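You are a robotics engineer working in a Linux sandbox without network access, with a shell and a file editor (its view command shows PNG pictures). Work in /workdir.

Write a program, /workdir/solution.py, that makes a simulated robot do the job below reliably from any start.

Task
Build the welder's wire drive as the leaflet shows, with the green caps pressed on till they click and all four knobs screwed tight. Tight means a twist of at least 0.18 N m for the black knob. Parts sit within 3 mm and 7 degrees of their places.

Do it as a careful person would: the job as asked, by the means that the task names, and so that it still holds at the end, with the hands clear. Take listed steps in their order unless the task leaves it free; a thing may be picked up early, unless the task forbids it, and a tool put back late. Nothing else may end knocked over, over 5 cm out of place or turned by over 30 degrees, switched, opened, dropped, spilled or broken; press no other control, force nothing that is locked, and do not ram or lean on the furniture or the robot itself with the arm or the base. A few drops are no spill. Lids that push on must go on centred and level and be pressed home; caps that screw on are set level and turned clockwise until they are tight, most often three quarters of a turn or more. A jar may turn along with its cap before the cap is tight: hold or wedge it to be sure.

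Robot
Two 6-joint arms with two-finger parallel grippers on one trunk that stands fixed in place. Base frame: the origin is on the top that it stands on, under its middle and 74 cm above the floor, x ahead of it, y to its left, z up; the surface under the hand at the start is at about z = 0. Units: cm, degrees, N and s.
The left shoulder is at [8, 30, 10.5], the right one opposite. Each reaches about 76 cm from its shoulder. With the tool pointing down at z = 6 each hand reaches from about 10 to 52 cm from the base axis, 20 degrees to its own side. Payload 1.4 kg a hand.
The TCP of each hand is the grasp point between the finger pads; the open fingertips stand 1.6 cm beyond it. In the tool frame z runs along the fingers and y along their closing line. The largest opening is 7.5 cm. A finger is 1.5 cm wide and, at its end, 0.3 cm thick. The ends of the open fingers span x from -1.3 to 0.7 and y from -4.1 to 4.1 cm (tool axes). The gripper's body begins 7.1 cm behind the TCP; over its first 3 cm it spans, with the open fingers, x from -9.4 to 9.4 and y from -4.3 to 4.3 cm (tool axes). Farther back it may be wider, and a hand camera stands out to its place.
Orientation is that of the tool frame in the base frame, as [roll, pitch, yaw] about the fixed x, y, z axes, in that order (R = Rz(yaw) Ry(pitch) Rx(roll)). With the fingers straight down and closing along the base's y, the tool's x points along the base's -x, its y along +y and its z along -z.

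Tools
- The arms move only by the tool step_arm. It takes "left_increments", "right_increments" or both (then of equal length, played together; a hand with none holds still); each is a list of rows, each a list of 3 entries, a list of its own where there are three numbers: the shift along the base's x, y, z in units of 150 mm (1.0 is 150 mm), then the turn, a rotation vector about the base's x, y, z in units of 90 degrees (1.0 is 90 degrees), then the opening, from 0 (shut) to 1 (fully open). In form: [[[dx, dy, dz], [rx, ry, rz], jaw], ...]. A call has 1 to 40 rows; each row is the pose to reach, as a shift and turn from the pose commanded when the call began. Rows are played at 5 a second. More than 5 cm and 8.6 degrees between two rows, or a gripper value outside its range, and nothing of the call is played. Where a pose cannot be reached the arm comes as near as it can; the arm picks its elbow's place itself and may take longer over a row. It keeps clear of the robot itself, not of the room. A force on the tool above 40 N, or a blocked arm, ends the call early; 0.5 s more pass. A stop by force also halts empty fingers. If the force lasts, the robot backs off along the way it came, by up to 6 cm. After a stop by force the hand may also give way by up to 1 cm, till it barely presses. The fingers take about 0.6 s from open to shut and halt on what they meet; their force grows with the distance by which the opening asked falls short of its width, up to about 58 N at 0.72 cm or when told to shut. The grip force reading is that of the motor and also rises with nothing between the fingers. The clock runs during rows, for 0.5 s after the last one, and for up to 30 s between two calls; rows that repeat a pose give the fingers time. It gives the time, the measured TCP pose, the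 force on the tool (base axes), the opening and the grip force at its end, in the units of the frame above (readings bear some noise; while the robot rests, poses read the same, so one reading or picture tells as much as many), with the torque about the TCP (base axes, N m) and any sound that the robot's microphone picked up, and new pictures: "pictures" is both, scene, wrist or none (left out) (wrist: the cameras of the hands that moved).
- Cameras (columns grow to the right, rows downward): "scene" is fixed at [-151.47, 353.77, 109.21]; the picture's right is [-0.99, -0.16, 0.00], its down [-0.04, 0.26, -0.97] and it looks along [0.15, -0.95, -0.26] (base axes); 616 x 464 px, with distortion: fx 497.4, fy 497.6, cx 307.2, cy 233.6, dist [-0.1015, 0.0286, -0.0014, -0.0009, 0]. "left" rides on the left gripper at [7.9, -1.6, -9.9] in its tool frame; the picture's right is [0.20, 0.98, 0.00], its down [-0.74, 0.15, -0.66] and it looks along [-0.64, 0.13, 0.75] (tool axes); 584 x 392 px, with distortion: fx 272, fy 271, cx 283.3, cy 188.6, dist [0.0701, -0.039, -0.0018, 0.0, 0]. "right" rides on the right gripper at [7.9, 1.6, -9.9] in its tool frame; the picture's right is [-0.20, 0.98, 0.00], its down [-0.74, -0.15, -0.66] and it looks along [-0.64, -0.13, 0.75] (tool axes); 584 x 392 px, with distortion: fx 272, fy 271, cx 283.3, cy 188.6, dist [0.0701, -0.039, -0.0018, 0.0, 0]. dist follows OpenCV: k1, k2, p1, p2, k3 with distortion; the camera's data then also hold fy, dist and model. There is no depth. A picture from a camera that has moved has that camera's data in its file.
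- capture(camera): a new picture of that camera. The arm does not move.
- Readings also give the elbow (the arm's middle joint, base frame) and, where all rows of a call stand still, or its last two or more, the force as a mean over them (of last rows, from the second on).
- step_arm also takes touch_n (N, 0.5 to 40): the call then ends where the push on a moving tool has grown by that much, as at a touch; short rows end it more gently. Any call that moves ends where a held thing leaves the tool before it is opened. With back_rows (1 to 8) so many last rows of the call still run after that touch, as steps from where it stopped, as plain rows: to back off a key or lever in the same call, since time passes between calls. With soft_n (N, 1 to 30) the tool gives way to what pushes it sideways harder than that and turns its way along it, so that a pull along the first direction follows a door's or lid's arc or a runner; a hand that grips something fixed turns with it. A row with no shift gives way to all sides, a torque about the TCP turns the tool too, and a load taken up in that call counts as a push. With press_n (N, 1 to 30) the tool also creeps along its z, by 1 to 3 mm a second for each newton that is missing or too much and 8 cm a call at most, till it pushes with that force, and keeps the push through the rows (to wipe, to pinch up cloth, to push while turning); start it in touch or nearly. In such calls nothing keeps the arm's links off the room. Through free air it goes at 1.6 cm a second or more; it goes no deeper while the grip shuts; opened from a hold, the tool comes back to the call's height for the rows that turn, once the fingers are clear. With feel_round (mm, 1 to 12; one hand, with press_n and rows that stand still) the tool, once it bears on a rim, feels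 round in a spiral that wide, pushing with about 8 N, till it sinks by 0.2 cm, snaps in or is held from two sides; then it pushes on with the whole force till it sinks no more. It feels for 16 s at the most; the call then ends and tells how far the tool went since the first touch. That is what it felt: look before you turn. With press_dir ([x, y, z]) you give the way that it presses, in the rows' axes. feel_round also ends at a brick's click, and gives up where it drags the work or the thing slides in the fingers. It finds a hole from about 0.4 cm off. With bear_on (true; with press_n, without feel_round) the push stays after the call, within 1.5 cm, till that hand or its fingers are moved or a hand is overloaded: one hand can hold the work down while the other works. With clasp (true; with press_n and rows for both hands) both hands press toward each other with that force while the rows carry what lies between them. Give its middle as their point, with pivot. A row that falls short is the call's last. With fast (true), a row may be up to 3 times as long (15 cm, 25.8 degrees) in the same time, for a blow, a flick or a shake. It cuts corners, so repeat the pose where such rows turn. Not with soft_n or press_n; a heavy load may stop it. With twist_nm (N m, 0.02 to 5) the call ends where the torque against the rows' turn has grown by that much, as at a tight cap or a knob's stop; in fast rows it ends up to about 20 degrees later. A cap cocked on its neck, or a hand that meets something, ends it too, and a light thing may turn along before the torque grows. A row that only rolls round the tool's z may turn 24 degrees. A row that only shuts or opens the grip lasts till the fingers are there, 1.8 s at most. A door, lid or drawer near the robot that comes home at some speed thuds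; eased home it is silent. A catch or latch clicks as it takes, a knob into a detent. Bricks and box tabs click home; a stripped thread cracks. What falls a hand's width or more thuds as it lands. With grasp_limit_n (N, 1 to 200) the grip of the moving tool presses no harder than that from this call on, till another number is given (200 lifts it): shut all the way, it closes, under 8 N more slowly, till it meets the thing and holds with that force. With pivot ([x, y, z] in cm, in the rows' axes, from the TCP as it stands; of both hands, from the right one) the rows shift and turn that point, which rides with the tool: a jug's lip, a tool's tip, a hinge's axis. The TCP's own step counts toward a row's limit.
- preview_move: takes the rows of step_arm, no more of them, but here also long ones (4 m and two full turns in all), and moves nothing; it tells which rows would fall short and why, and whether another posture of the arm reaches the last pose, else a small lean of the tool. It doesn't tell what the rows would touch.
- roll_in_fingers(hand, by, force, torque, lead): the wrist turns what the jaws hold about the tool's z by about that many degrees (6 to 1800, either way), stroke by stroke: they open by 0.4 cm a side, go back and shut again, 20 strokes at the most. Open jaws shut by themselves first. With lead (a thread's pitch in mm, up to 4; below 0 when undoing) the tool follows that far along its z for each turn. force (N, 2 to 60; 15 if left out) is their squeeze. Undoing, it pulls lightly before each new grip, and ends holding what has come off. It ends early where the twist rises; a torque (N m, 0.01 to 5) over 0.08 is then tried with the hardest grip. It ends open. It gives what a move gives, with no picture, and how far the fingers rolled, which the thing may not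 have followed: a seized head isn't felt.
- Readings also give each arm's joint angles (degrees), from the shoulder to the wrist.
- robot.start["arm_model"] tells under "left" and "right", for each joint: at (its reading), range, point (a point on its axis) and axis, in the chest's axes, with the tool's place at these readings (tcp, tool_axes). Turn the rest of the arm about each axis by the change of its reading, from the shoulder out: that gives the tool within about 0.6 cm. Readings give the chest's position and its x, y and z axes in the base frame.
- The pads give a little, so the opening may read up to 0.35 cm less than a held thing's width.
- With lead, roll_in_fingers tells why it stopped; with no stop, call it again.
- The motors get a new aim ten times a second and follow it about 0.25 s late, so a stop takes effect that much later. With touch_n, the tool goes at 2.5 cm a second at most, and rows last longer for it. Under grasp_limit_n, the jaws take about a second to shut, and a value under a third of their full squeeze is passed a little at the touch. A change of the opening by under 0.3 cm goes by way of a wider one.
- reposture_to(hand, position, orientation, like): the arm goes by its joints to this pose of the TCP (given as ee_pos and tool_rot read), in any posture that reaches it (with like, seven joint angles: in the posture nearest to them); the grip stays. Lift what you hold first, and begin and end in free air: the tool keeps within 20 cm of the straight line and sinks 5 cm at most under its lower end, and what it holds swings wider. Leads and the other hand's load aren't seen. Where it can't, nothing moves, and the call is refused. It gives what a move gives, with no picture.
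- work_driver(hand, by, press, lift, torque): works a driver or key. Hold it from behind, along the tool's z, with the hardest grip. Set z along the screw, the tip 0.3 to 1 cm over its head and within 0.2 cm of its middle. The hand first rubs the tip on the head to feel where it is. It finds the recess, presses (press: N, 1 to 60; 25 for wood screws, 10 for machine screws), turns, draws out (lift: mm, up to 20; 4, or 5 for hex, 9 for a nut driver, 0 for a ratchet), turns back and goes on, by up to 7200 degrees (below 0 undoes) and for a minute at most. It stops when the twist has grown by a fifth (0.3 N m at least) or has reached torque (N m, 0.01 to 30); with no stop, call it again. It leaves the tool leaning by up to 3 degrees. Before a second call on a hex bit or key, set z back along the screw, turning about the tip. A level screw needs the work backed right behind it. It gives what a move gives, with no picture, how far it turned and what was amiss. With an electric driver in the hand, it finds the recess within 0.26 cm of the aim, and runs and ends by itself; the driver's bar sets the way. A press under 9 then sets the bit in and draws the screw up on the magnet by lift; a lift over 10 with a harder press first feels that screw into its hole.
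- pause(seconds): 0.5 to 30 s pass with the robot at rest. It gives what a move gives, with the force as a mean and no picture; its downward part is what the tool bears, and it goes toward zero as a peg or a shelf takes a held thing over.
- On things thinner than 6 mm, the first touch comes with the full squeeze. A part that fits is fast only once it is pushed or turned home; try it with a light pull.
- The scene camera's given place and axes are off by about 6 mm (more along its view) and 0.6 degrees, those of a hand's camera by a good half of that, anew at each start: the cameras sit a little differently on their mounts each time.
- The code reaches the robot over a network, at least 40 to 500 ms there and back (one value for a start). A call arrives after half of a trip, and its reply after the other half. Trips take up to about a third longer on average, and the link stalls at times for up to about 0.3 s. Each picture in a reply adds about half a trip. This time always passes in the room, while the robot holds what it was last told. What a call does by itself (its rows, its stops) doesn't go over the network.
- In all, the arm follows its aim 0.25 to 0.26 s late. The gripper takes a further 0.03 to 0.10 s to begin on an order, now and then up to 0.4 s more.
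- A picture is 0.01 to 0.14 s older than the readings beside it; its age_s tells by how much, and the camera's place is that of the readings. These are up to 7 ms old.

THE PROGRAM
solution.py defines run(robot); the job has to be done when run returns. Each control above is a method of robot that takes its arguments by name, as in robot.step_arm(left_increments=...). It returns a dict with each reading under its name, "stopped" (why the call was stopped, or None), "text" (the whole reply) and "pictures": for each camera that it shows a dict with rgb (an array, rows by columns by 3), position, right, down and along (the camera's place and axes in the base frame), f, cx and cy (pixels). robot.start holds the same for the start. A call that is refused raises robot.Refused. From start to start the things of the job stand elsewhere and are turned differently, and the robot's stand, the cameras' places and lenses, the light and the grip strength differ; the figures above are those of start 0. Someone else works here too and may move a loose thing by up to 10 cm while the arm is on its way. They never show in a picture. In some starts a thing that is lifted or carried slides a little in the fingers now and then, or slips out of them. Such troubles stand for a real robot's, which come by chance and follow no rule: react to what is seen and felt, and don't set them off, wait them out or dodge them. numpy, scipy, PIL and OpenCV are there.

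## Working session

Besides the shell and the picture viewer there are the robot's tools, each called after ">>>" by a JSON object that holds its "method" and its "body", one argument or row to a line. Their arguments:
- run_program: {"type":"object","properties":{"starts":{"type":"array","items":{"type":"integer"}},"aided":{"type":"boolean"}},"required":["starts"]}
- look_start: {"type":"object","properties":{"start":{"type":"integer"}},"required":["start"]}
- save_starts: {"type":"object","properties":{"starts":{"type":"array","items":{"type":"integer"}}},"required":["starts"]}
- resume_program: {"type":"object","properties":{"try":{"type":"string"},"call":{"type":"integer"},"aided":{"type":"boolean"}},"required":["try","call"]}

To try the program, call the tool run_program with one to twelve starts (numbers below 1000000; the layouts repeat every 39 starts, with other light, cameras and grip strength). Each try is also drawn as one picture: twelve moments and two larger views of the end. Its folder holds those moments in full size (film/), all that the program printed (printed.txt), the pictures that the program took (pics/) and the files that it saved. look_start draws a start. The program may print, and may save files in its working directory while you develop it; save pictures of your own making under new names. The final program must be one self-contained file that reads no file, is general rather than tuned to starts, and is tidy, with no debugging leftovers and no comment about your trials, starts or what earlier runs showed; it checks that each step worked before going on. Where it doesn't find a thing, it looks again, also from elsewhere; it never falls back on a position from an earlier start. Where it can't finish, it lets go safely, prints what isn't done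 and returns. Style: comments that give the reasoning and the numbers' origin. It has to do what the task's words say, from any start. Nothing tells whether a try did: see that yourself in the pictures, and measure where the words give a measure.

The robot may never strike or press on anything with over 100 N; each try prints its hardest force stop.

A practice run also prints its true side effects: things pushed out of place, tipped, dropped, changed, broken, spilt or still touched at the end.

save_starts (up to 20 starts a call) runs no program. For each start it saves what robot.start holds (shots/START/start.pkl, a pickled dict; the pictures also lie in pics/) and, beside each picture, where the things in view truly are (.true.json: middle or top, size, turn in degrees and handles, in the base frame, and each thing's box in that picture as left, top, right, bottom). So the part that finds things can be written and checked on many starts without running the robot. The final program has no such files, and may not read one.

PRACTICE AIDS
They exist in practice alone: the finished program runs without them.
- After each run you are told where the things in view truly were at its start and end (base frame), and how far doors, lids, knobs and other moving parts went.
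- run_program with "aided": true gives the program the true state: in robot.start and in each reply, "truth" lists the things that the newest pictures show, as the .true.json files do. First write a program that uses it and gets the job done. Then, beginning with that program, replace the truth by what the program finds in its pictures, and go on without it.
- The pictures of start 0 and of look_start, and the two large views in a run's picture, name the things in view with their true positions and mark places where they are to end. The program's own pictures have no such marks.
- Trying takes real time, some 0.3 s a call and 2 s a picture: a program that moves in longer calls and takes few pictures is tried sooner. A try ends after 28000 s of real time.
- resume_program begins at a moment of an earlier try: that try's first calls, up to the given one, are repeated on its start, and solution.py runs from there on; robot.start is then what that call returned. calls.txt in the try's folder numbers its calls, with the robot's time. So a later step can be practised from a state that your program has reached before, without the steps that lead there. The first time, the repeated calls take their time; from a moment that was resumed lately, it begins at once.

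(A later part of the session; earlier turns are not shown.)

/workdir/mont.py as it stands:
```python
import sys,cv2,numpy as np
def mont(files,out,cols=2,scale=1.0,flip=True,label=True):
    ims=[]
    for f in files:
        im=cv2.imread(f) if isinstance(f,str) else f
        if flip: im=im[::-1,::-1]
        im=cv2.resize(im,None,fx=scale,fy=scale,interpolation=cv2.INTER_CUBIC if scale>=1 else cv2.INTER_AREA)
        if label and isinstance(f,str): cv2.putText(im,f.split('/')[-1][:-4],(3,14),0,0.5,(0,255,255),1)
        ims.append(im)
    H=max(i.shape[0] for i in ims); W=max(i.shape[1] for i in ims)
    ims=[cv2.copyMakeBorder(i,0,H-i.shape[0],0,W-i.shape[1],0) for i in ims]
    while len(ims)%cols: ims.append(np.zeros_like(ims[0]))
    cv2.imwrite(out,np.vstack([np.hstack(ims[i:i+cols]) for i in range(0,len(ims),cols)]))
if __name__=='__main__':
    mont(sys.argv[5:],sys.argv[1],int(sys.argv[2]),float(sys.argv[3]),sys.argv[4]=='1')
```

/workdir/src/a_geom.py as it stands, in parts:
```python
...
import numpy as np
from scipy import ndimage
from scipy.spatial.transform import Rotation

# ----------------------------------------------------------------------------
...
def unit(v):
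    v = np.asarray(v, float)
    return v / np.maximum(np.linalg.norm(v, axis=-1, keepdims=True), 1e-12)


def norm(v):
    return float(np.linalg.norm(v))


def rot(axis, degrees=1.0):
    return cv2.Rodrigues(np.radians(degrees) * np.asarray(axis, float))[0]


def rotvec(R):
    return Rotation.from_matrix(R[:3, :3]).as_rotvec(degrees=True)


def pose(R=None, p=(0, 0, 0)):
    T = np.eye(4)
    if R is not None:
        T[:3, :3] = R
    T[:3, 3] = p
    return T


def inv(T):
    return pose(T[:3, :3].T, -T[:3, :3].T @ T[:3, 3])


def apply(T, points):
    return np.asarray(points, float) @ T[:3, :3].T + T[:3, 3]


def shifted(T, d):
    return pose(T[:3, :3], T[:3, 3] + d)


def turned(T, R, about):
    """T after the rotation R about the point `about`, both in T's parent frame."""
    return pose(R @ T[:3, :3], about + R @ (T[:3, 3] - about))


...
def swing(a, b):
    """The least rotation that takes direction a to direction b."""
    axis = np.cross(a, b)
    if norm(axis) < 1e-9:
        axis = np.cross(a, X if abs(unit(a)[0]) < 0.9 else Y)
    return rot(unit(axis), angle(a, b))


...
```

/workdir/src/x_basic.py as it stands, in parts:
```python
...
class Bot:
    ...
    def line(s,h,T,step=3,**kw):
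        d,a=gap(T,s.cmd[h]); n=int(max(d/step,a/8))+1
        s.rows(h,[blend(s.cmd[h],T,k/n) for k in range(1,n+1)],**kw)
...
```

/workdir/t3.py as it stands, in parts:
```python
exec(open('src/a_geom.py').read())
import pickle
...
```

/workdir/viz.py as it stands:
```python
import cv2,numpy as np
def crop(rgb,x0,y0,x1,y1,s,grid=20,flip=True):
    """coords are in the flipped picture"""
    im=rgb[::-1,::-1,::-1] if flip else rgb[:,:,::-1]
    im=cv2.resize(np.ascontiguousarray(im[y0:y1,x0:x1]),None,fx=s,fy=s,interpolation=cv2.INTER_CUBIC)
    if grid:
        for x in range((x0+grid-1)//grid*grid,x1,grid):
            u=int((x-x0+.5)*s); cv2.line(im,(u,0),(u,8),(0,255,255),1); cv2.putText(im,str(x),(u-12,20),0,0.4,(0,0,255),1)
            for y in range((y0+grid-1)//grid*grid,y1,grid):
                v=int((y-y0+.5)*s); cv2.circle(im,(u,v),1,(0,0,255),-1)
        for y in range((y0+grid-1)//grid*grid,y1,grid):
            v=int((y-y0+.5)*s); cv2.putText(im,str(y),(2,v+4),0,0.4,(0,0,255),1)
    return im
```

View /workdir/pics/m.png

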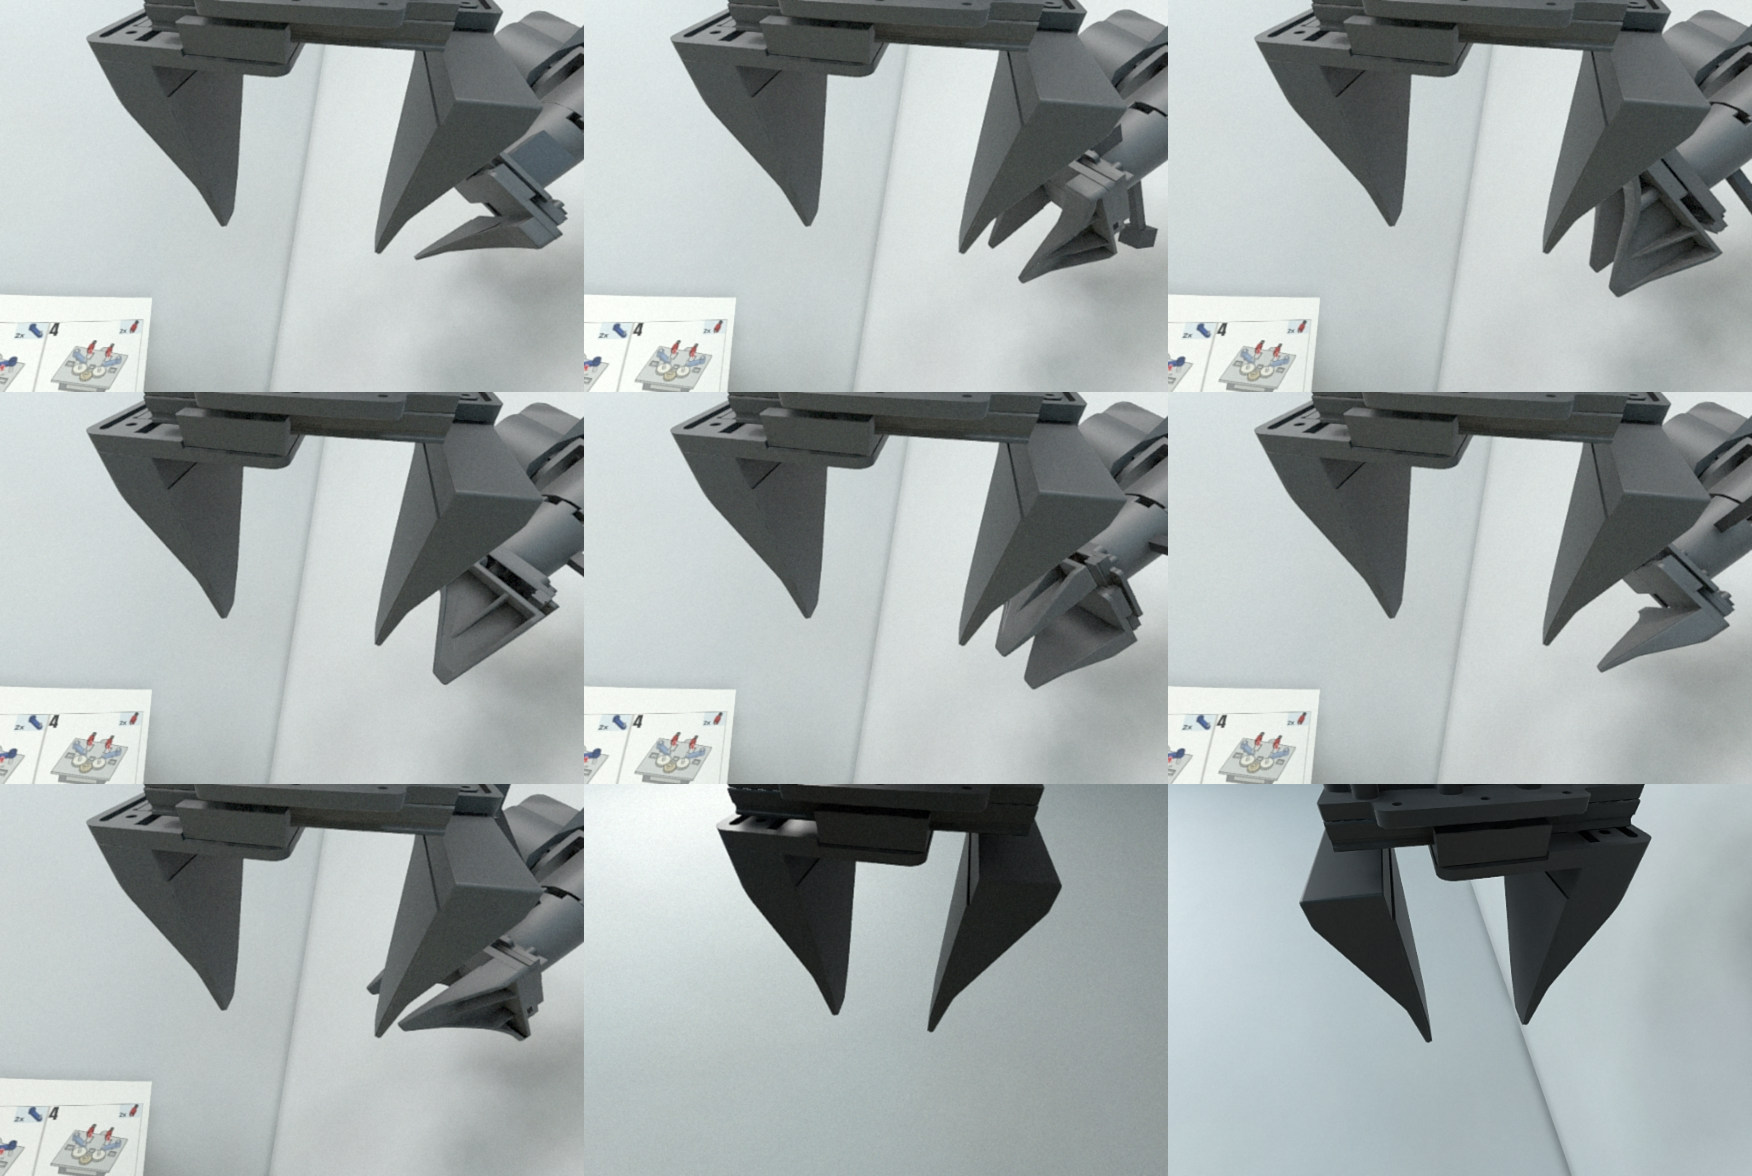

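```bash
cd /workdir; python - <<'E'
s=open('src/a_geom.py').read()
s=s.replace("from scipy import ndimage\n","from scipy import ndimage\nfrom scipy.spatial import ConvexHull\n")
open('src/a_geom.py','w').write(s)
E
cat > src/b_shape.py <<'E'


# ----------------------------------------------------------------------------
# Shapes: unions of convex solids. One model serves for seeing and for keeping clear.
# ----------------------------------------------------------------------------
def box(xs, ys, zs):
    return np.array(list(itertools.product(xs, ys, zs)), float)


def circle(radius, z, count=24):
    """A closed level outline round the z axis; the radius may vary from corner to corner."""
    turn = np.linspace(0, 2 * np.pi, count + 1)
    radius = np.resize(radius, count + 1)
    return np.stack([radius * np.cos(turn), radius * np.sin(turn), np.full(count + 1, z)], 1)


def lathed(profile, at=(0, 0, 0), axis=Z):
    """The corners of a round solid, from (radius, height) pairs."""
    count = 24 if max(radius for radius, _ in profile) > 0.6 else 14
    rings = np.vstack([circle(radius, z, count)[:-1] for radius, z in profile])
    return apply(pose(swing(Z, axis), at), rings)


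def rod(radius, start, end, at=(0, 0, 0), axis=Z):
    return lathed([(radius, start), (radius, end)], at, axis)


class Shape:
    """Convex solids, and lines drawn on their faces, with points sampled along all edges."""

    def __init__(self, solids, lines=(), step=0.2):
        self.solids = solids
        edges, planes = [], []
        for corners in solids:
            hull = ConvexHull(corners)
            normals = hull.equations[:, :3]
            planes.append(np.unique(hull.equations.round(4), axis=0))
            for face, opposite in np.argwhere(hull.neighbors > np.arange(len(normals))[:, None]):
                one, other = normals[face], normals[hull.neighbors[face, opposite]]
                if one @ other < 0.9999:
                    edges.append((*corners[np.delete(hull.simplices[face], opposite)], one, other))
        edges += [(a, b, normal, normal) for line, normal in lines for a, b in zip(line, line[1:])]
        self.planes = np.vstack(planes)
        self.firsts = np.cumsum([0] + [len(p) for p in planes[:-1]])
        start, end, one, other = np.array(edges).transpose(1, 0, 2)
        length = np.linalg.norm(end - start, axis=1)
        counts = np.maximum(np.round(length / step), 1).astype(int)
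        edge = np.repeat(np.arange(len(edges)), counts)
        along = np.concatenate([(np.arange(n) + 0.5) / n for n in counts])
        points = start[edge] + along[:, None] * (end - start)[edge]
        outside = self.distance(points) > -0.01
        self.points, edge = points[outside], edge[outside]
        self.strokes = ((end - start) / counts[:, None])[edge]
        self.sides = np.stack([one[edge], other[edge]])
        # The facets of a round solid meet at under 30 degrees and show only in its outline.
        bend = np.sum(one * other, axis=1)[edge]
        self.sharp = (bend < 0.86) | (bend > 0.9999)
        self.corners = np.vstack(solids)
        self.middle = (self.corners.min(0) + self.corners.max(0)) / 2
        self.radius = np.linalg.norm(self.corners - self.middle, axis=1).max()

    def distance(self, points):
        """How far outside the points are at least; below 0 inside."""
        heights = points @ self.planes[:, :3].T + self.planes[:, 3]
        return np.maximum.reduceat(heights, self.firsts, axis=1).min(1)

    def hides(self, points, eye, grown=-0.03):
        """Whether the line from each point to the eye passes through the shape."""
        way = unit(points - eye)
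        near = np.linalg.norm(np.cross(way, self.middle - eye), axis=1) < self.radius + 2 * abs(grown)
        start = points[near] @ self.planes[:, :3].T + self.planes[:, 3] - grown
        drop = start - (self.planes @ [*eye, 1] - grown) + 1e-12
        cut = start / drop
        enters = np.maximum.reduceat(np.where(drop > 0, cut, 0), self.firsts, axis=1)
        leaves = np.minimum.reduceat(np.where(drop < 0, cut, 1), self.firsts, axis=1)
        near[near] = (np.maximum(enters, 0) < np.minimum(leaves, 1)).any(1)
        return near

    def edges_from(self, eye):
        """The sample points that show as edges from there, with their strokes."""
        facing = np.sum(self.sides * (eye - self.points), axis=2) > 0
        chosen = np.flatnonzero((facing[0] != facing[1]) | (self.sharp & facing[0]))
        chosen = chosen[~self.hides(self.points[chosen], eye)]
        return self.points[chosen], self.strokes[chosen]
E
cat > src/d_view.py <<'E'


# ----------------------------------------------------------------------------
# Pictures, and fitting a shape's edges to them.
# ----------------------------------------------------------------------------
def moved(T, change, about):
    """T after a small move: a turn (last three numbers) about a point, then a shift."""
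    return shifted(turned(T, rot(change[3:]), about), change[:3])


def spread_of(shift, turn):
    """Columns of one-sigma moves, for independent doubts along and about the three axes."""
    return np.diag(np.r_[np.broadcast_to(shift, 3), np.broadcast_to(turn, 3)].astype(float))


class Match:
    """A fitted pose, its information matrix, and how much of the edge length was found."""

    def __init__(self, T, information=None, support=0.0, length=0.0):
        self.T, self.information, self.support, self.length = T, information, support, length


class View:
    """A picture with the pose of its camera."""

    def __init__(self, picture, camera):
        self.camera = camera
        self.focal = np.array([picture["f"], picture["fy"]])
        self.centre = np.array([picture["cx"], picture["cy"]])
        self.lens = picture["dist"]
        self.rgb = cv2.GaussianBlur(np.asarray(picture["rgb"], np.float32), (0, 0), 0.6)
        self.size = np.array(self.rgb.shape[1::-1])
        self.slopes = [cv2.Scharr(self.rgb, -1, *order, scale=1 / 32) for order in ((1, 0), (0, 1))]
        self.grain = float(np.median(np.linalg.norm(self.slopes[0][::4, ::4], axis=2)))

    @property
    def eye(self):
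        return self.camera[:3, 3]

    def distort(self, flat):
        k1, k2, p1, p2, k3 = self.lens
        x, y = flat[..., 0], flat[..., 1]
        r2 = np.minimum(x * x + y * y, 2.0)  # beyond the picture's corners the series folds back
        scale = 1 + r2 * (k1 + r2 * (k2 + r2 * k3))
        return np.stack([x * scale + 2 * p1 * x * y + p2 * (r2 + 2 * x * x),
                         y * scale + 2 * p2 * x * y + p1 * (r2 + 2 * y * y)], -1)

    def project(self, points):
        local = (points - self.eye) @ self.camera[:3, :3]
        flat = np.clip(local[..., :2] / np.maximum(local[..., 2:], 1e-3), -5, 5)
        return self.distort(flat) * self.focal + self.centre

    def rays(self, pixels):
        flat = seen = (np.asarray(pixels, float) - self.centre) / self.focal
        for _ in range(4):
            flat = flat + seen - self.distort(flat)
        return unit(np.concatenate([flat, np.ones_like(flat[..., :1])], -1)) @ self.camera[:3, :3].T

    def shows(self, points, blockers=(), border=3):
        """Which points lie in the picture and behind none of the (shape, pose, margin) blockers."""
        pixels = self.project(points)
        shown = ((pixels > border) & (pixels < self.size - 1 - border)).all(1)
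        for shape, T, margin in blockers:
            back = inv(T)
            shown[shown] = ~shape.hides(apply(back, points[shown]), apply(back, self.eye), margin)
        return shown

    def outline(self, shape, T, blockers):
        """The visible edge samples: their points, pixels, normals and lengths in pixels."""
        points, strokes = shape.edges_from(apply(inv(T), self.eye))
        points, strokes = apply(T, points), strokes @ T[:3, :3].T
        shown = self.shows(points, blockers)
        pixels = self.project(points[shown])
        along = self.project(points[shown] + strokes[shown]) - pixels
        return points[shown], pixels, unit(along)[:, ::-1] * [1, -1], np.linalg.norm(along, axis=1)

    def crossings(self, pixels, normals, reach):
        """Offsets and strengths (0 to 1) of the clearest edges that cross each search line."""
        offsets = np.arange(-reach - 0.5, reach + 0.6, 0.5)
        grid = (pixels[:, None] + normals[:, None] * offsets[:, None]).astype(np.float32)
        dx, dy = (cv2.remap(slope, grid, None, cv2.INTER_CUBIC) for slope in self.slopes)
        nx, ny = normals.T.astype(np.float32)[:, :, None, None]
        across = np.linalg.norm(dx * nx + dy * ny, axis=2)
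        along = np.linalg.norm(dx * ny - dy * nx, axis=2)[:, 1:-1]
        before, here, after = across[:, :-2], across[:, 1:-1], across[:, 2:]
        # An edge counts by how far it stands out of the grain and of the shading at that brightness.
        bright = cv2.remap(self.rgb, grid, None, cv2.INTER_LINEAR).mean(2)[:, 1:-1]
        clear = np.maximum(here - along - self.grain, 0) * ((here > before) & (here >= after))
        strength = clear / (clear + 1.5 + self.grain + 0.05 * bright)
        exact = offsets[1:-1] + 0.25 * (after - before) / np.maximum(2 * here - before - after, 1e-6)
        best = np.argsort(-strength, axis=1)[:, :min(2 + int(reach / 3), 7)]
        return np.take_along_axis(exact, best, 1), np.take_along_axis(strength, best, 1)

    def fit(self, shape, T, spread, blockers=()):
        """Lay a shape's edges on the picture's, from the guess T with the doubts `spread`.

        The first round searches the whole range of doubt from many random starts; later rounds
        only polish. Each sample is drawn softly to the edges near it, so gaps and clutter do no harm.
        """
        about = apply(T, shape.middle)
        count = spread.shape[1]
        state = np.zeros(count)
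        for first in (True, False, False):
            change = spread @ state
            points, pixels, normals, lengths = self.outline(shape, moved(T, change, about), blockers)
            if len(points) < 8:
                return Match(T)
            push = np.stack([np.sum((self.project(points + 0.01 * axis) - pixels) * normals, 1) * 100
                             for axis in (X, Y, Z)], 1)
            effect = np.hstack([push, np.radians(np.cross(points - about - change[:3], push))])
            lever = effect @ spread
            reach = np.clip(2.5 * np.median(np.linalg.norm(lever, axis=1)) + 2, 3, 30) if first else 3
            offsets, strengths = self.crossings(pixels, normals, reach)
            weights = lengths / 5  # errors along an edge are alike over about five pixels

            def pull(steps, blur):
                misses = (offsets - (steps @ lever.T)[..., None]).astype(np.float32)
                return strengths * np.exp(-np.minimum(0.5 * (misses / np.float32(blur)) ** 2, 30))

            def merit(steps, blur):
                return np.log(0.15 + pull(steps, blur).max(2)) @ weights - 0.5 * np.sum((state + steps) ** 2, 1)

            steps, blur = np.zeros((1, count)), max(reach / 7, 1.0)
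            if reach > 3:
                steps = np.vstack([steps, np.random.default_rng(0).normal(size=(int(30 * reach), count))])
                steps = steps[np.argsort(-merit(steps, blur))[:int(reach)]]
            for blur in np.geomspace(blur, 0.7, 9 if first else 4):
                shares = pull(steps, blur)
                shares *= (weights / (0.15 + shares.sum(2)))[..., None] / blur ** 2
                stiffness = (lever.T * shares.sum(2)[:, None]) @ lever + np.eye(count)
                force = np.sum(shares * offsets, 2) @ lever - state
                steps = np.linalg.solve(stiffness, force[..., None])[..., 0]
            best = np.argmax(merit(steps, 0.8))
            state = state + steps[best]
        found = pull(steps[best][None], 1.0)[0].max(1)
        return Match(moved(T, spread @ state, about), (effect.T * shares[best].sum(1)) @ effect,
                     float(found @ lengths / lengths.sum()), float(lengths.sum()))
E
cat > dev.py <<'E'
import os
os.environ['OMP_NUM_THREADS']=os.environ['OPENBLAS_NUM_THREADS']='1'
import glob,pickle,time,sys
for _f in sorted(glob.glob('/workdir/src/[a-w]_*.py')): exec(compile(open(_f).read(),_f,'exec'))
from mont import mont
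np.set_printoptions(precision=2,suppress=True,linewidth=170)
def campose(p): return pose(Rotation.from_matrix(np.array([p['right'],p['down'],p['along']]).T).as_matrix(),p['position'])
def load(n): return pickle.load(open(f'/workdir/runs/{n}/log.pkl','rb'))
def draw(view,rgb,items,scale=2,box=None,gamma=1.0):
    im=(255*(rgb[:,:,::-1]/255.)**gamma).astype('uint8')
    x0,y0,x1,y1=[int(v) for v in box] if box is not None else (0,0,584,392)
    im=np.pad(im,((300,300),(300,300),(0,0)))[y0+300:y1+300,x0+300:x1+300]
    im=cv2.resize(im,None,fx=scale,fy=scale,interpolation=cv2.INTER_CUBIC)
    for shape,T,bl,col in items:
        for p in view.outline(shape,T,bl)[1]:
            cv2.circle(im,tuple(np.round(((p-[x0,y0]+.5)*scale-.5)*4).astype(int).tolist()),3 if scale>1.5 else 1,col,-1,cv2.LINE_AA,2)
    return np.ascontiguousarray(im[::-1,::-1])
def tune(make,P,free,obs,iters=6,prior=0.15,verbose=True):
    """obs: groups sharing one pose error: dict(views=[(view,T0,arg,blockers)], about, spread, state)"""
    from scipy.spatial import cKDTree
    P0=dict(P); n=len(free)
    for it in range(iters):
        cache={}
        def shapes(arg):
            if arg not in cache:
                S=make(P,arg); D=[]
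                key=lambda S:np.hstack([S.points,0.3*S.sides.sum(0)])
                for k in free:
                    S2=make({**P,k:P[k]+0.002},arg); d,i=cKDTree(key(S2)).query(key(S)); dd=S2.points[i]-S.points
                    t=unit(S.strokes); dd-=t*np.sum(dd*t,1,keepdims=True); dd[np.linalg.norm(dd,axis=1)>0.01]=0; D.append(dd/0.002)
                cache[arg]=S,np.array(D).reshape(n,-1,3) if n else np.zeros((0,len(S.points),3)),cKDTree(S.points)
            return cache[arg]
        H=np.eye(n)/prior**2; g=np.array([(P0[k]-P[k]) for k in free])/prior**2; back=[]; sup=[]
        blur=max(0.7,o_blur*0.7**it)
        for o in obs:
            m=o['spread'].shape[1]; A=np.zeros((n+m,n+m)); b=np.zeros(n+m); A[n:,n:]=np.eye(m); b[n:]=-o['state']; ch=o['spread']@o['state']
            for v,T0,arg,bl in o['views']:
                S,D,tree=shapes(arg); T=moved(T0,ch,o['about']); pts,px,nr,ln=v.outline(S,T,bl)
                if len(pts)<5: continue
                idx=tree.query(apply(inv(T),pts))[1]
                push=np.stack([np.sum((v.project(pts+.01*a)-px)*nr,1)*100 for a in (X,Y,Z)],1)
                J=np.hstack([np.einsum('kni,ni->nk',D[:,idx],push@T[:3,:3]),np.hstack([push,np.radians(np.cross(pts-o['about']-ch[:3],push))])@o['spread']])
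                off,st=v.crossings(px,nr,3*blur+1); sh=st*np.exp(-.5*np.minimum((off/blur)**2,60)); sup.append(sh.max(1)@ln/ln.sum())
                sh*=(ln/5/(0.15+sh.sum(1)))[:,None]/blur**2
                A+=(J.T*sh.sum(1))@J; b+=(sh*off).sum(1)@J
            K=np.linalg.inv(A[n:,n:]); H+=A[:n,:n]-A[:n,n:]@K@A[n:,:n]; g+=b[:n]-A[:n,n:]@K@b[n:]; back.append((K,A[n:,:n],b[n:]))
        d=np.linalg.solve(H,g)
        for k,x in zip(free,d): P[k]+=x
        for o,(K,B,b) in zip(obs,back): o['state']=o['state']+K@(b-B@d)
    if verbose: print('support',np.mean(sup).round(3),' '.join(f'{k}={P[k]:.3f}({s:.2f})' for k,s in zip(free,np.sqrt(np.diag(np.linalg.inv(H))))))
    return P
o_blur=1.5
E
cat > t4.py <<'E'
from dev import *
log,shots,start=load('005_start2'); s=shots[0]; v=View(s['pic'],inv(s['T'])@campose(s['pic'])); print(v.camera)
def tri(a,b,sg):
    ra,rb=v.rays([[583-a[0],391-a[1]],[583-b[0],391-b[1]]]); ea=v.eye-[0,sg*3.75,0]; eb=v.eye-[0,sg*.75,0]
    t=np.linalg.lstsq(np.c_[ra,-rb],eb-ea,rcond=None)[0]; return ea+t[0]*ra,eb+t[1]*rb
def inner(a,sg):
    r=v.rays([583-a[0],391-a[1]]); e=v.eye-[0,sg*3.75,0]; return e-r*e[1]/r[1]
for a,b,sg in [((215,251),(277,240),1),((178,216),(258,206),1),((58,131),(178,118),1),((39,103),(169,93),1),((371,224),(313,234),-1),((398,177),(331,194),-1),((467,107),(387,113),-1),((504,34),(406,38),-1),((362,210),(304,219),-1)]: print(a,*tri(a,b,sg))
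for a,sg in [((217,250),1),((217,234),1),((176,45),1),((125,94),1),((144,123),1),((166,46),1),((370,224),-1),((362,210),-1),((351,68),-1),((438,61),-1),((421,92),-1),((395,65),-1)]: print(a,inner(a,sg))
from viz import crop
log,shots,start=load('008_start0')
ims=[crop((255*(x['pic']['rgb']/255.)**0.6).astype('uint8'),384,80,584,320,3,0) for x in shots if x['tag']=='grip'][:6]
mont(ims,'pics/m.png',3,1.0,False)
E
python t4.py
```

```text
[[-0.2  -0.74 -0.64  7.89]
 [ 0.98 -0.15 -0.13  1.68]
 [ 0.   -0.66  0.75 -9.98]
 [ 0.    0.    0.    1.  ]]
(215, 251) [0.32 0.5  1.5 ] [0.32 0.5  1.5 ]
(178, 216) [ 0.63  1.11 -1.78] [ 0.7   1.12 -1.72]
(58, 131) [ 0.47  2.86 -5.66] [ 0.45  2.86 -5.69]
(39, 103) [ 0.4   2.86 -6.43] [ 0.42  2.86 -6.4 ]
(371, 224) [0.59 0.23 1.11] [0.59 0.23 1.12]
(398, 177) [ 0.5  -0.36 -1.95] [ 0.71 -0.39 -1.77]
(467, 107) [ 0.24 -2.24 -4.77] [ 0.16 -2.24 -4.88]
(504, 34) [ 0.42 -2.06 -7.15] [ 0.38 -2.06 -7.25]
(362, 210) [-0.06  0.54  0.69] [-0.08  0.54  0.68]
(217, 250) [ 1.53  0.   -0.38]
(217, 234) [ 0.72  0.   -0.36]
(176, 45) [-3.32  0.   -6.27]
(125, 94) [ 2.65  0.   -7.52]
(144, 123) [ 2.47  0.   -6.82]
(166, 46) [-1.75  0.   -6.78]
(370, 224) [0.18 0.   1.72]
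(362, 210) [-0.94  0.    1.88]
(351, 68) [-5.5   0.   -3.98]
(438, 61) [ 0.76  0.   -6.73]
(421, 92) [ 0.51  0.   -5.71]
(395, 65) [-1.43  0.   -5.75]
```

View /workdir/pics/m.png

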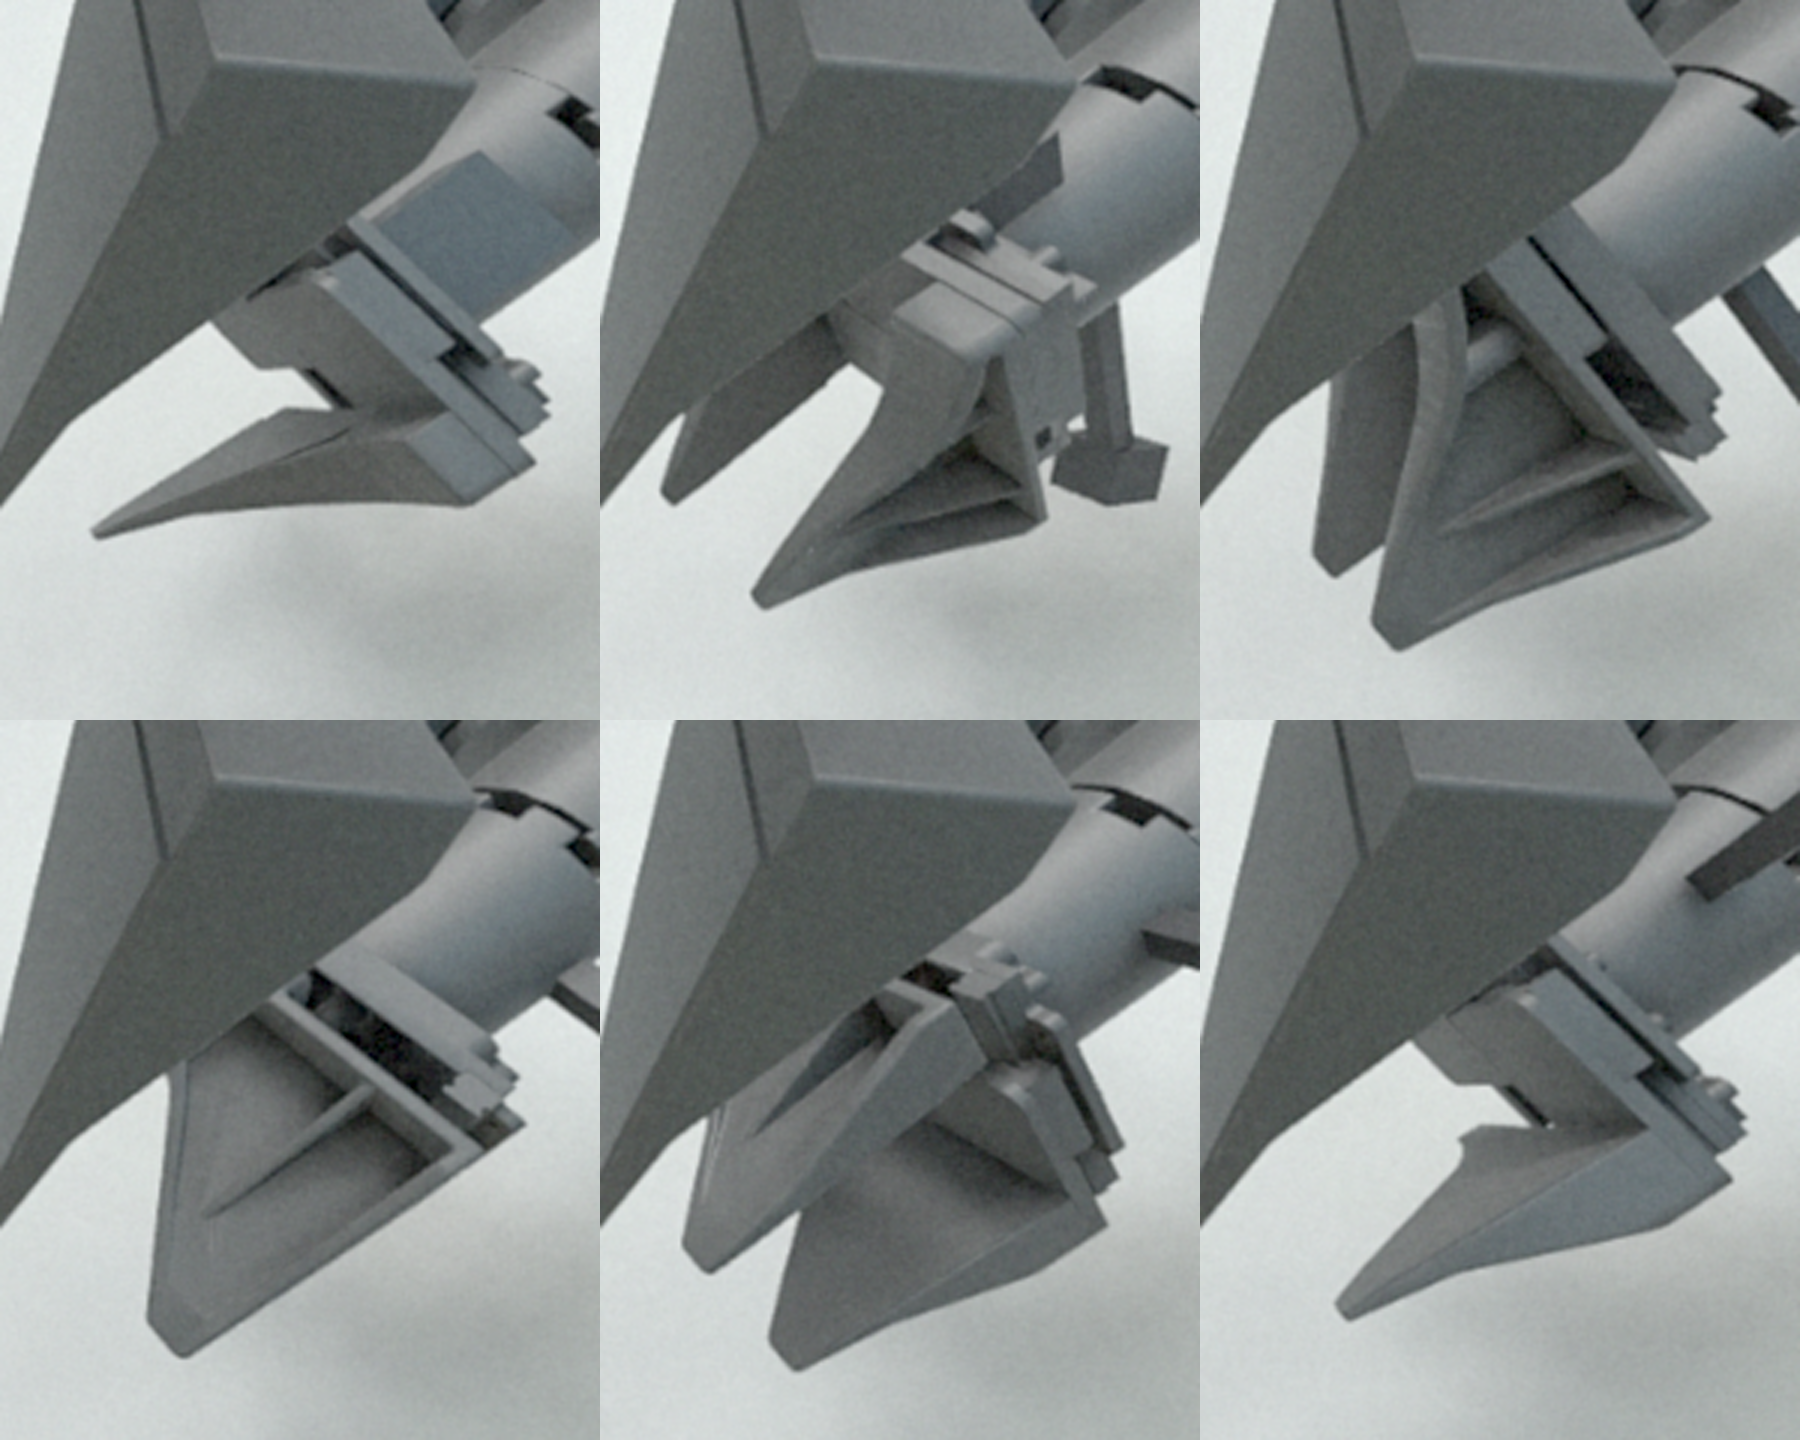

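```bash
cd /workdir; cat > t5.py <<'E'
from dev import *
import dev
P=dict(b0=-.5,f0=.35,t0=.25,z1=.7,b1=-1.1,f1=.6,t1=.4,z2=-1.6,b2=-2.5,f2=.65,t2=.75,
 az3=-5.4,ab3=-5,af3=.5,at3=2.5,az4=-6.3,ab4=-6,af4=.45,at4=2.5,ai=0.1,bi=0.1,ax5=-1.2,
 bz3=-5.0,bb3=-4.8,bf3=.5,bt3=2.5,bz4=-7.1,bb4=-6.2,bf4=.45,bt4=2.5,rx=-.8,rz=-7.3,ry=4.0,cy=2.6,cz=-6.6,cx=.4,gap=0.)
def make(P,arg):
    w,m=arg; S=[]
    for sg,n in ((1,'a'),(-1,'b')):
        lv=[(1.6,P['b0'],P['f0'],P['t0'],0),(P['z1'],P['b1'],P['f1'],P['t1'],0),(P['z2'],P['b2'],P['f2'],P['t2'],0)]+[(*[P[n+c+i] for c in 'zbft'],P[n+'i']) for i in '34']
        B=[box((b,f),(sg*(w/2+P['gap']+i),sg*(w/2+t)),(z,)) for z,b,f,t,i in lv]
        if n=='a': B.append(box((-6.2,P['ax5']),(w/2+P['ai'],w/2+P['at4']),(-7.1,)))
        S+=[np.vstack(B[:3]),np.vstack(B[2:])]
    S+=[box((-8,P['rx']),(-P['ry'],P['ry']),(-9.5,P['rz'])),box((-3,P['cx']),(-w/2,-w/2+P['cy']),(-8,P['cz']))]
    return Shape([s*[1,m,1] for s in S],step=.15)
obs=[]
for st in (0,8,18,7,23,5):
    log,shots,start=load(f'008_start{st}')
    for h,m in (('left',-1),('right',1)):
        V=[(View(s['pic'],inv(s['T'])@campose(s['pic'])),np.eye(4),(s['w'],m),()) for s in shots if s['tag']=='fingers' and s['h']==h]
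        S=make(P,V[1][2]); sp=spread_of(.35,.5); M=V[1][0].fit(S,np.eye(4),sp); ab=S.middle
        obs.append(dict(views=V,about=ab,spread=sp,state=np.r_[apply(M.T,ab)-ab,rotvec(M.T)]/np.diag(sp),rgb=[s['pic']['rgb'] for s in shots if s['tag']=='fingers' and s['h']==h])); print(st,h,[v[2][0] for v in V],M.support,sp@obs[-1]['state'])
        obs[-1]['views']=[(v,T,(round(a[0]*2)/2,m),b) for v,T,a,b in V]
dev.o_blur=4
tune(make,P,list(P),obs,12,.3)
ims=[]
for o in obs:
    T=moved(np.eye(4),o['spread']@o['state'],o['about']); v=o['views'][0][0]; print(apply(inv(T),v.eye)-v.eye,rotvec(T))
for o,i in ((obs[0],0),(obs[1],2),(obs[3],0),(obs[6],1)):
    v,T,a,b=o['views'][i]; ims.append(draw(v,o['rgb'][i],[(make(P,a),moved(T,o['spread']@o['state'],o['about']),(),(0,0,255))],1.8,(30,120,560,392),.6))
mont(ims,'pics/m.png',2,1,False); pickle.dump(P,open('P_finger.pkl','wb'))
E
time python t5.py
```

```text
0 left [7.51, 4.5, 1.49] 0.41395600498744795 [-0.01 -0.    0.34  1.07  0.5   3.33]
0 right [7.51, 4.5, 1.49] 0.43040947470370383 [ 0.54 -0.13  0.2  -0.5   1.21 -3.3 ]
8 left [7.5, 4.5, 1.5] 0.27696081261943095 [ 0.19 -0.02  0.36 -1.92  0.43 -0.87]
8 right [7.5, 4.5, 1.5] 0.4226659483301711 [ 0.16 -0.22  0.05 -0.32  0.73 -2.71]
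18 left [7.5, 4.51, 1.5] 0.44059150166679156 [-0.16  0.04 -0.05  0.78  0.07  3.  ]
18 right [7.5, 4.51, 1.5] 0.3682201359645466 [-0.16  0.1   0.56  0.41  0.96 -1.22]
7 left [7.51, 4.49, 1.5] 0.34466219553508487 [ 0.1  -0.3  -0.15  0.3   0.44  1.44]
7 right [7.51, 4.49, 1.5] 0.35172843238948787 [ 0.43  0.31 -0.15 -0.39  0.82 -1.63]
23 left [7.5, 4.5, 1.5] 0.38122752212173167 [ 0.08 -0.22 -0.16 -0.    0.52  2.45]
23 right [7.5, 4.5, 1.5] 0.35254003085508284 [ 0.64  0.29 -0.09 -0.8  -0.05 -3.18]
5 left [7.5, 4.51, 1.5] 0.433058313175417 [ 0.19 -0.15  0.16  1.13  0.29  4.22]
5 right [7.5, 4.51, 1.5] 0.41463150286134753 [-0.45  0.11  0.43 -1.1   1.17 -3.98]
support 0.3 b0=-0.911(0.05) f0=-0.121(0.03) t0=0.307(0.01) z1=0.933(0.06) b1=-1.749(0.05) f1=-0.032(0.03) t1=0.406(0.01) z2=-1.147(0.01) b2=-3.114(0.03) f2=0.110(0.03) t2=0.686(0.00) az3=-5.562(0.01) ab3=-5.000(0.30) af3=0.088(0.03) at3=2.536(0.01) az4=-6.306(0.00) ab4=-6.000(0.30) af4=0.321(0.03) at4=2.461(0.00) ai=0.056(0.00) bi=0.271(0.01) ax5=-2.382(0.05) bz3=-5.142(0.01) bb3=-4.800(0.30) bf3=0.181(0.03) bt3=2.284(0.01) bz4=-7.089(0.00) bb4=-7.926(0.05) bf4=0.029(0.03) bt4=2.452(0.01) rx=-0.611(0.03) rz=-7.433(0.01) ry=3.722(0.01) cy=2.568(0.00) cz=-6.671(0.00) cx=0.219(0.03) gap=0.038(0.00)
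[-0.4  -0.17 -0.16] [0.23 0.48 0.35]
[-0.78  0.32  0.14] [ 0.01  1.77 -0.49]
[-0.61  0.31 -0.19] [-1.67  0.91 -0.81]
[-0.44  0.46  0.26] [-0.17  1.6  -0.7 ]
[-0.31 -0.13  0.09] [-0.06 -0.    0.04]
[-0.11 -0.09 -0.2 ] [0.19 1.74 0.27]
[-0.49  0.24  0.31] [ 0.1   0.72 -0.06]
[-0.74 -0.18  0.46] [-0.44  1.48 -0.18]
[-0.51  0.11  0.32] [-0.18  0.43  0.2 ]
[-1.07 -0.2   0.19] [-0.07  0.29 -0.11]
[-0.58  0.02 -0.01] [0.07 0.46 0.17]
[ 0.16  0.09 -0.08] [-0.28  1.37 -0.2 ]
real	0m16.905s
user	0m16.421s
sys	0m0.453s
```

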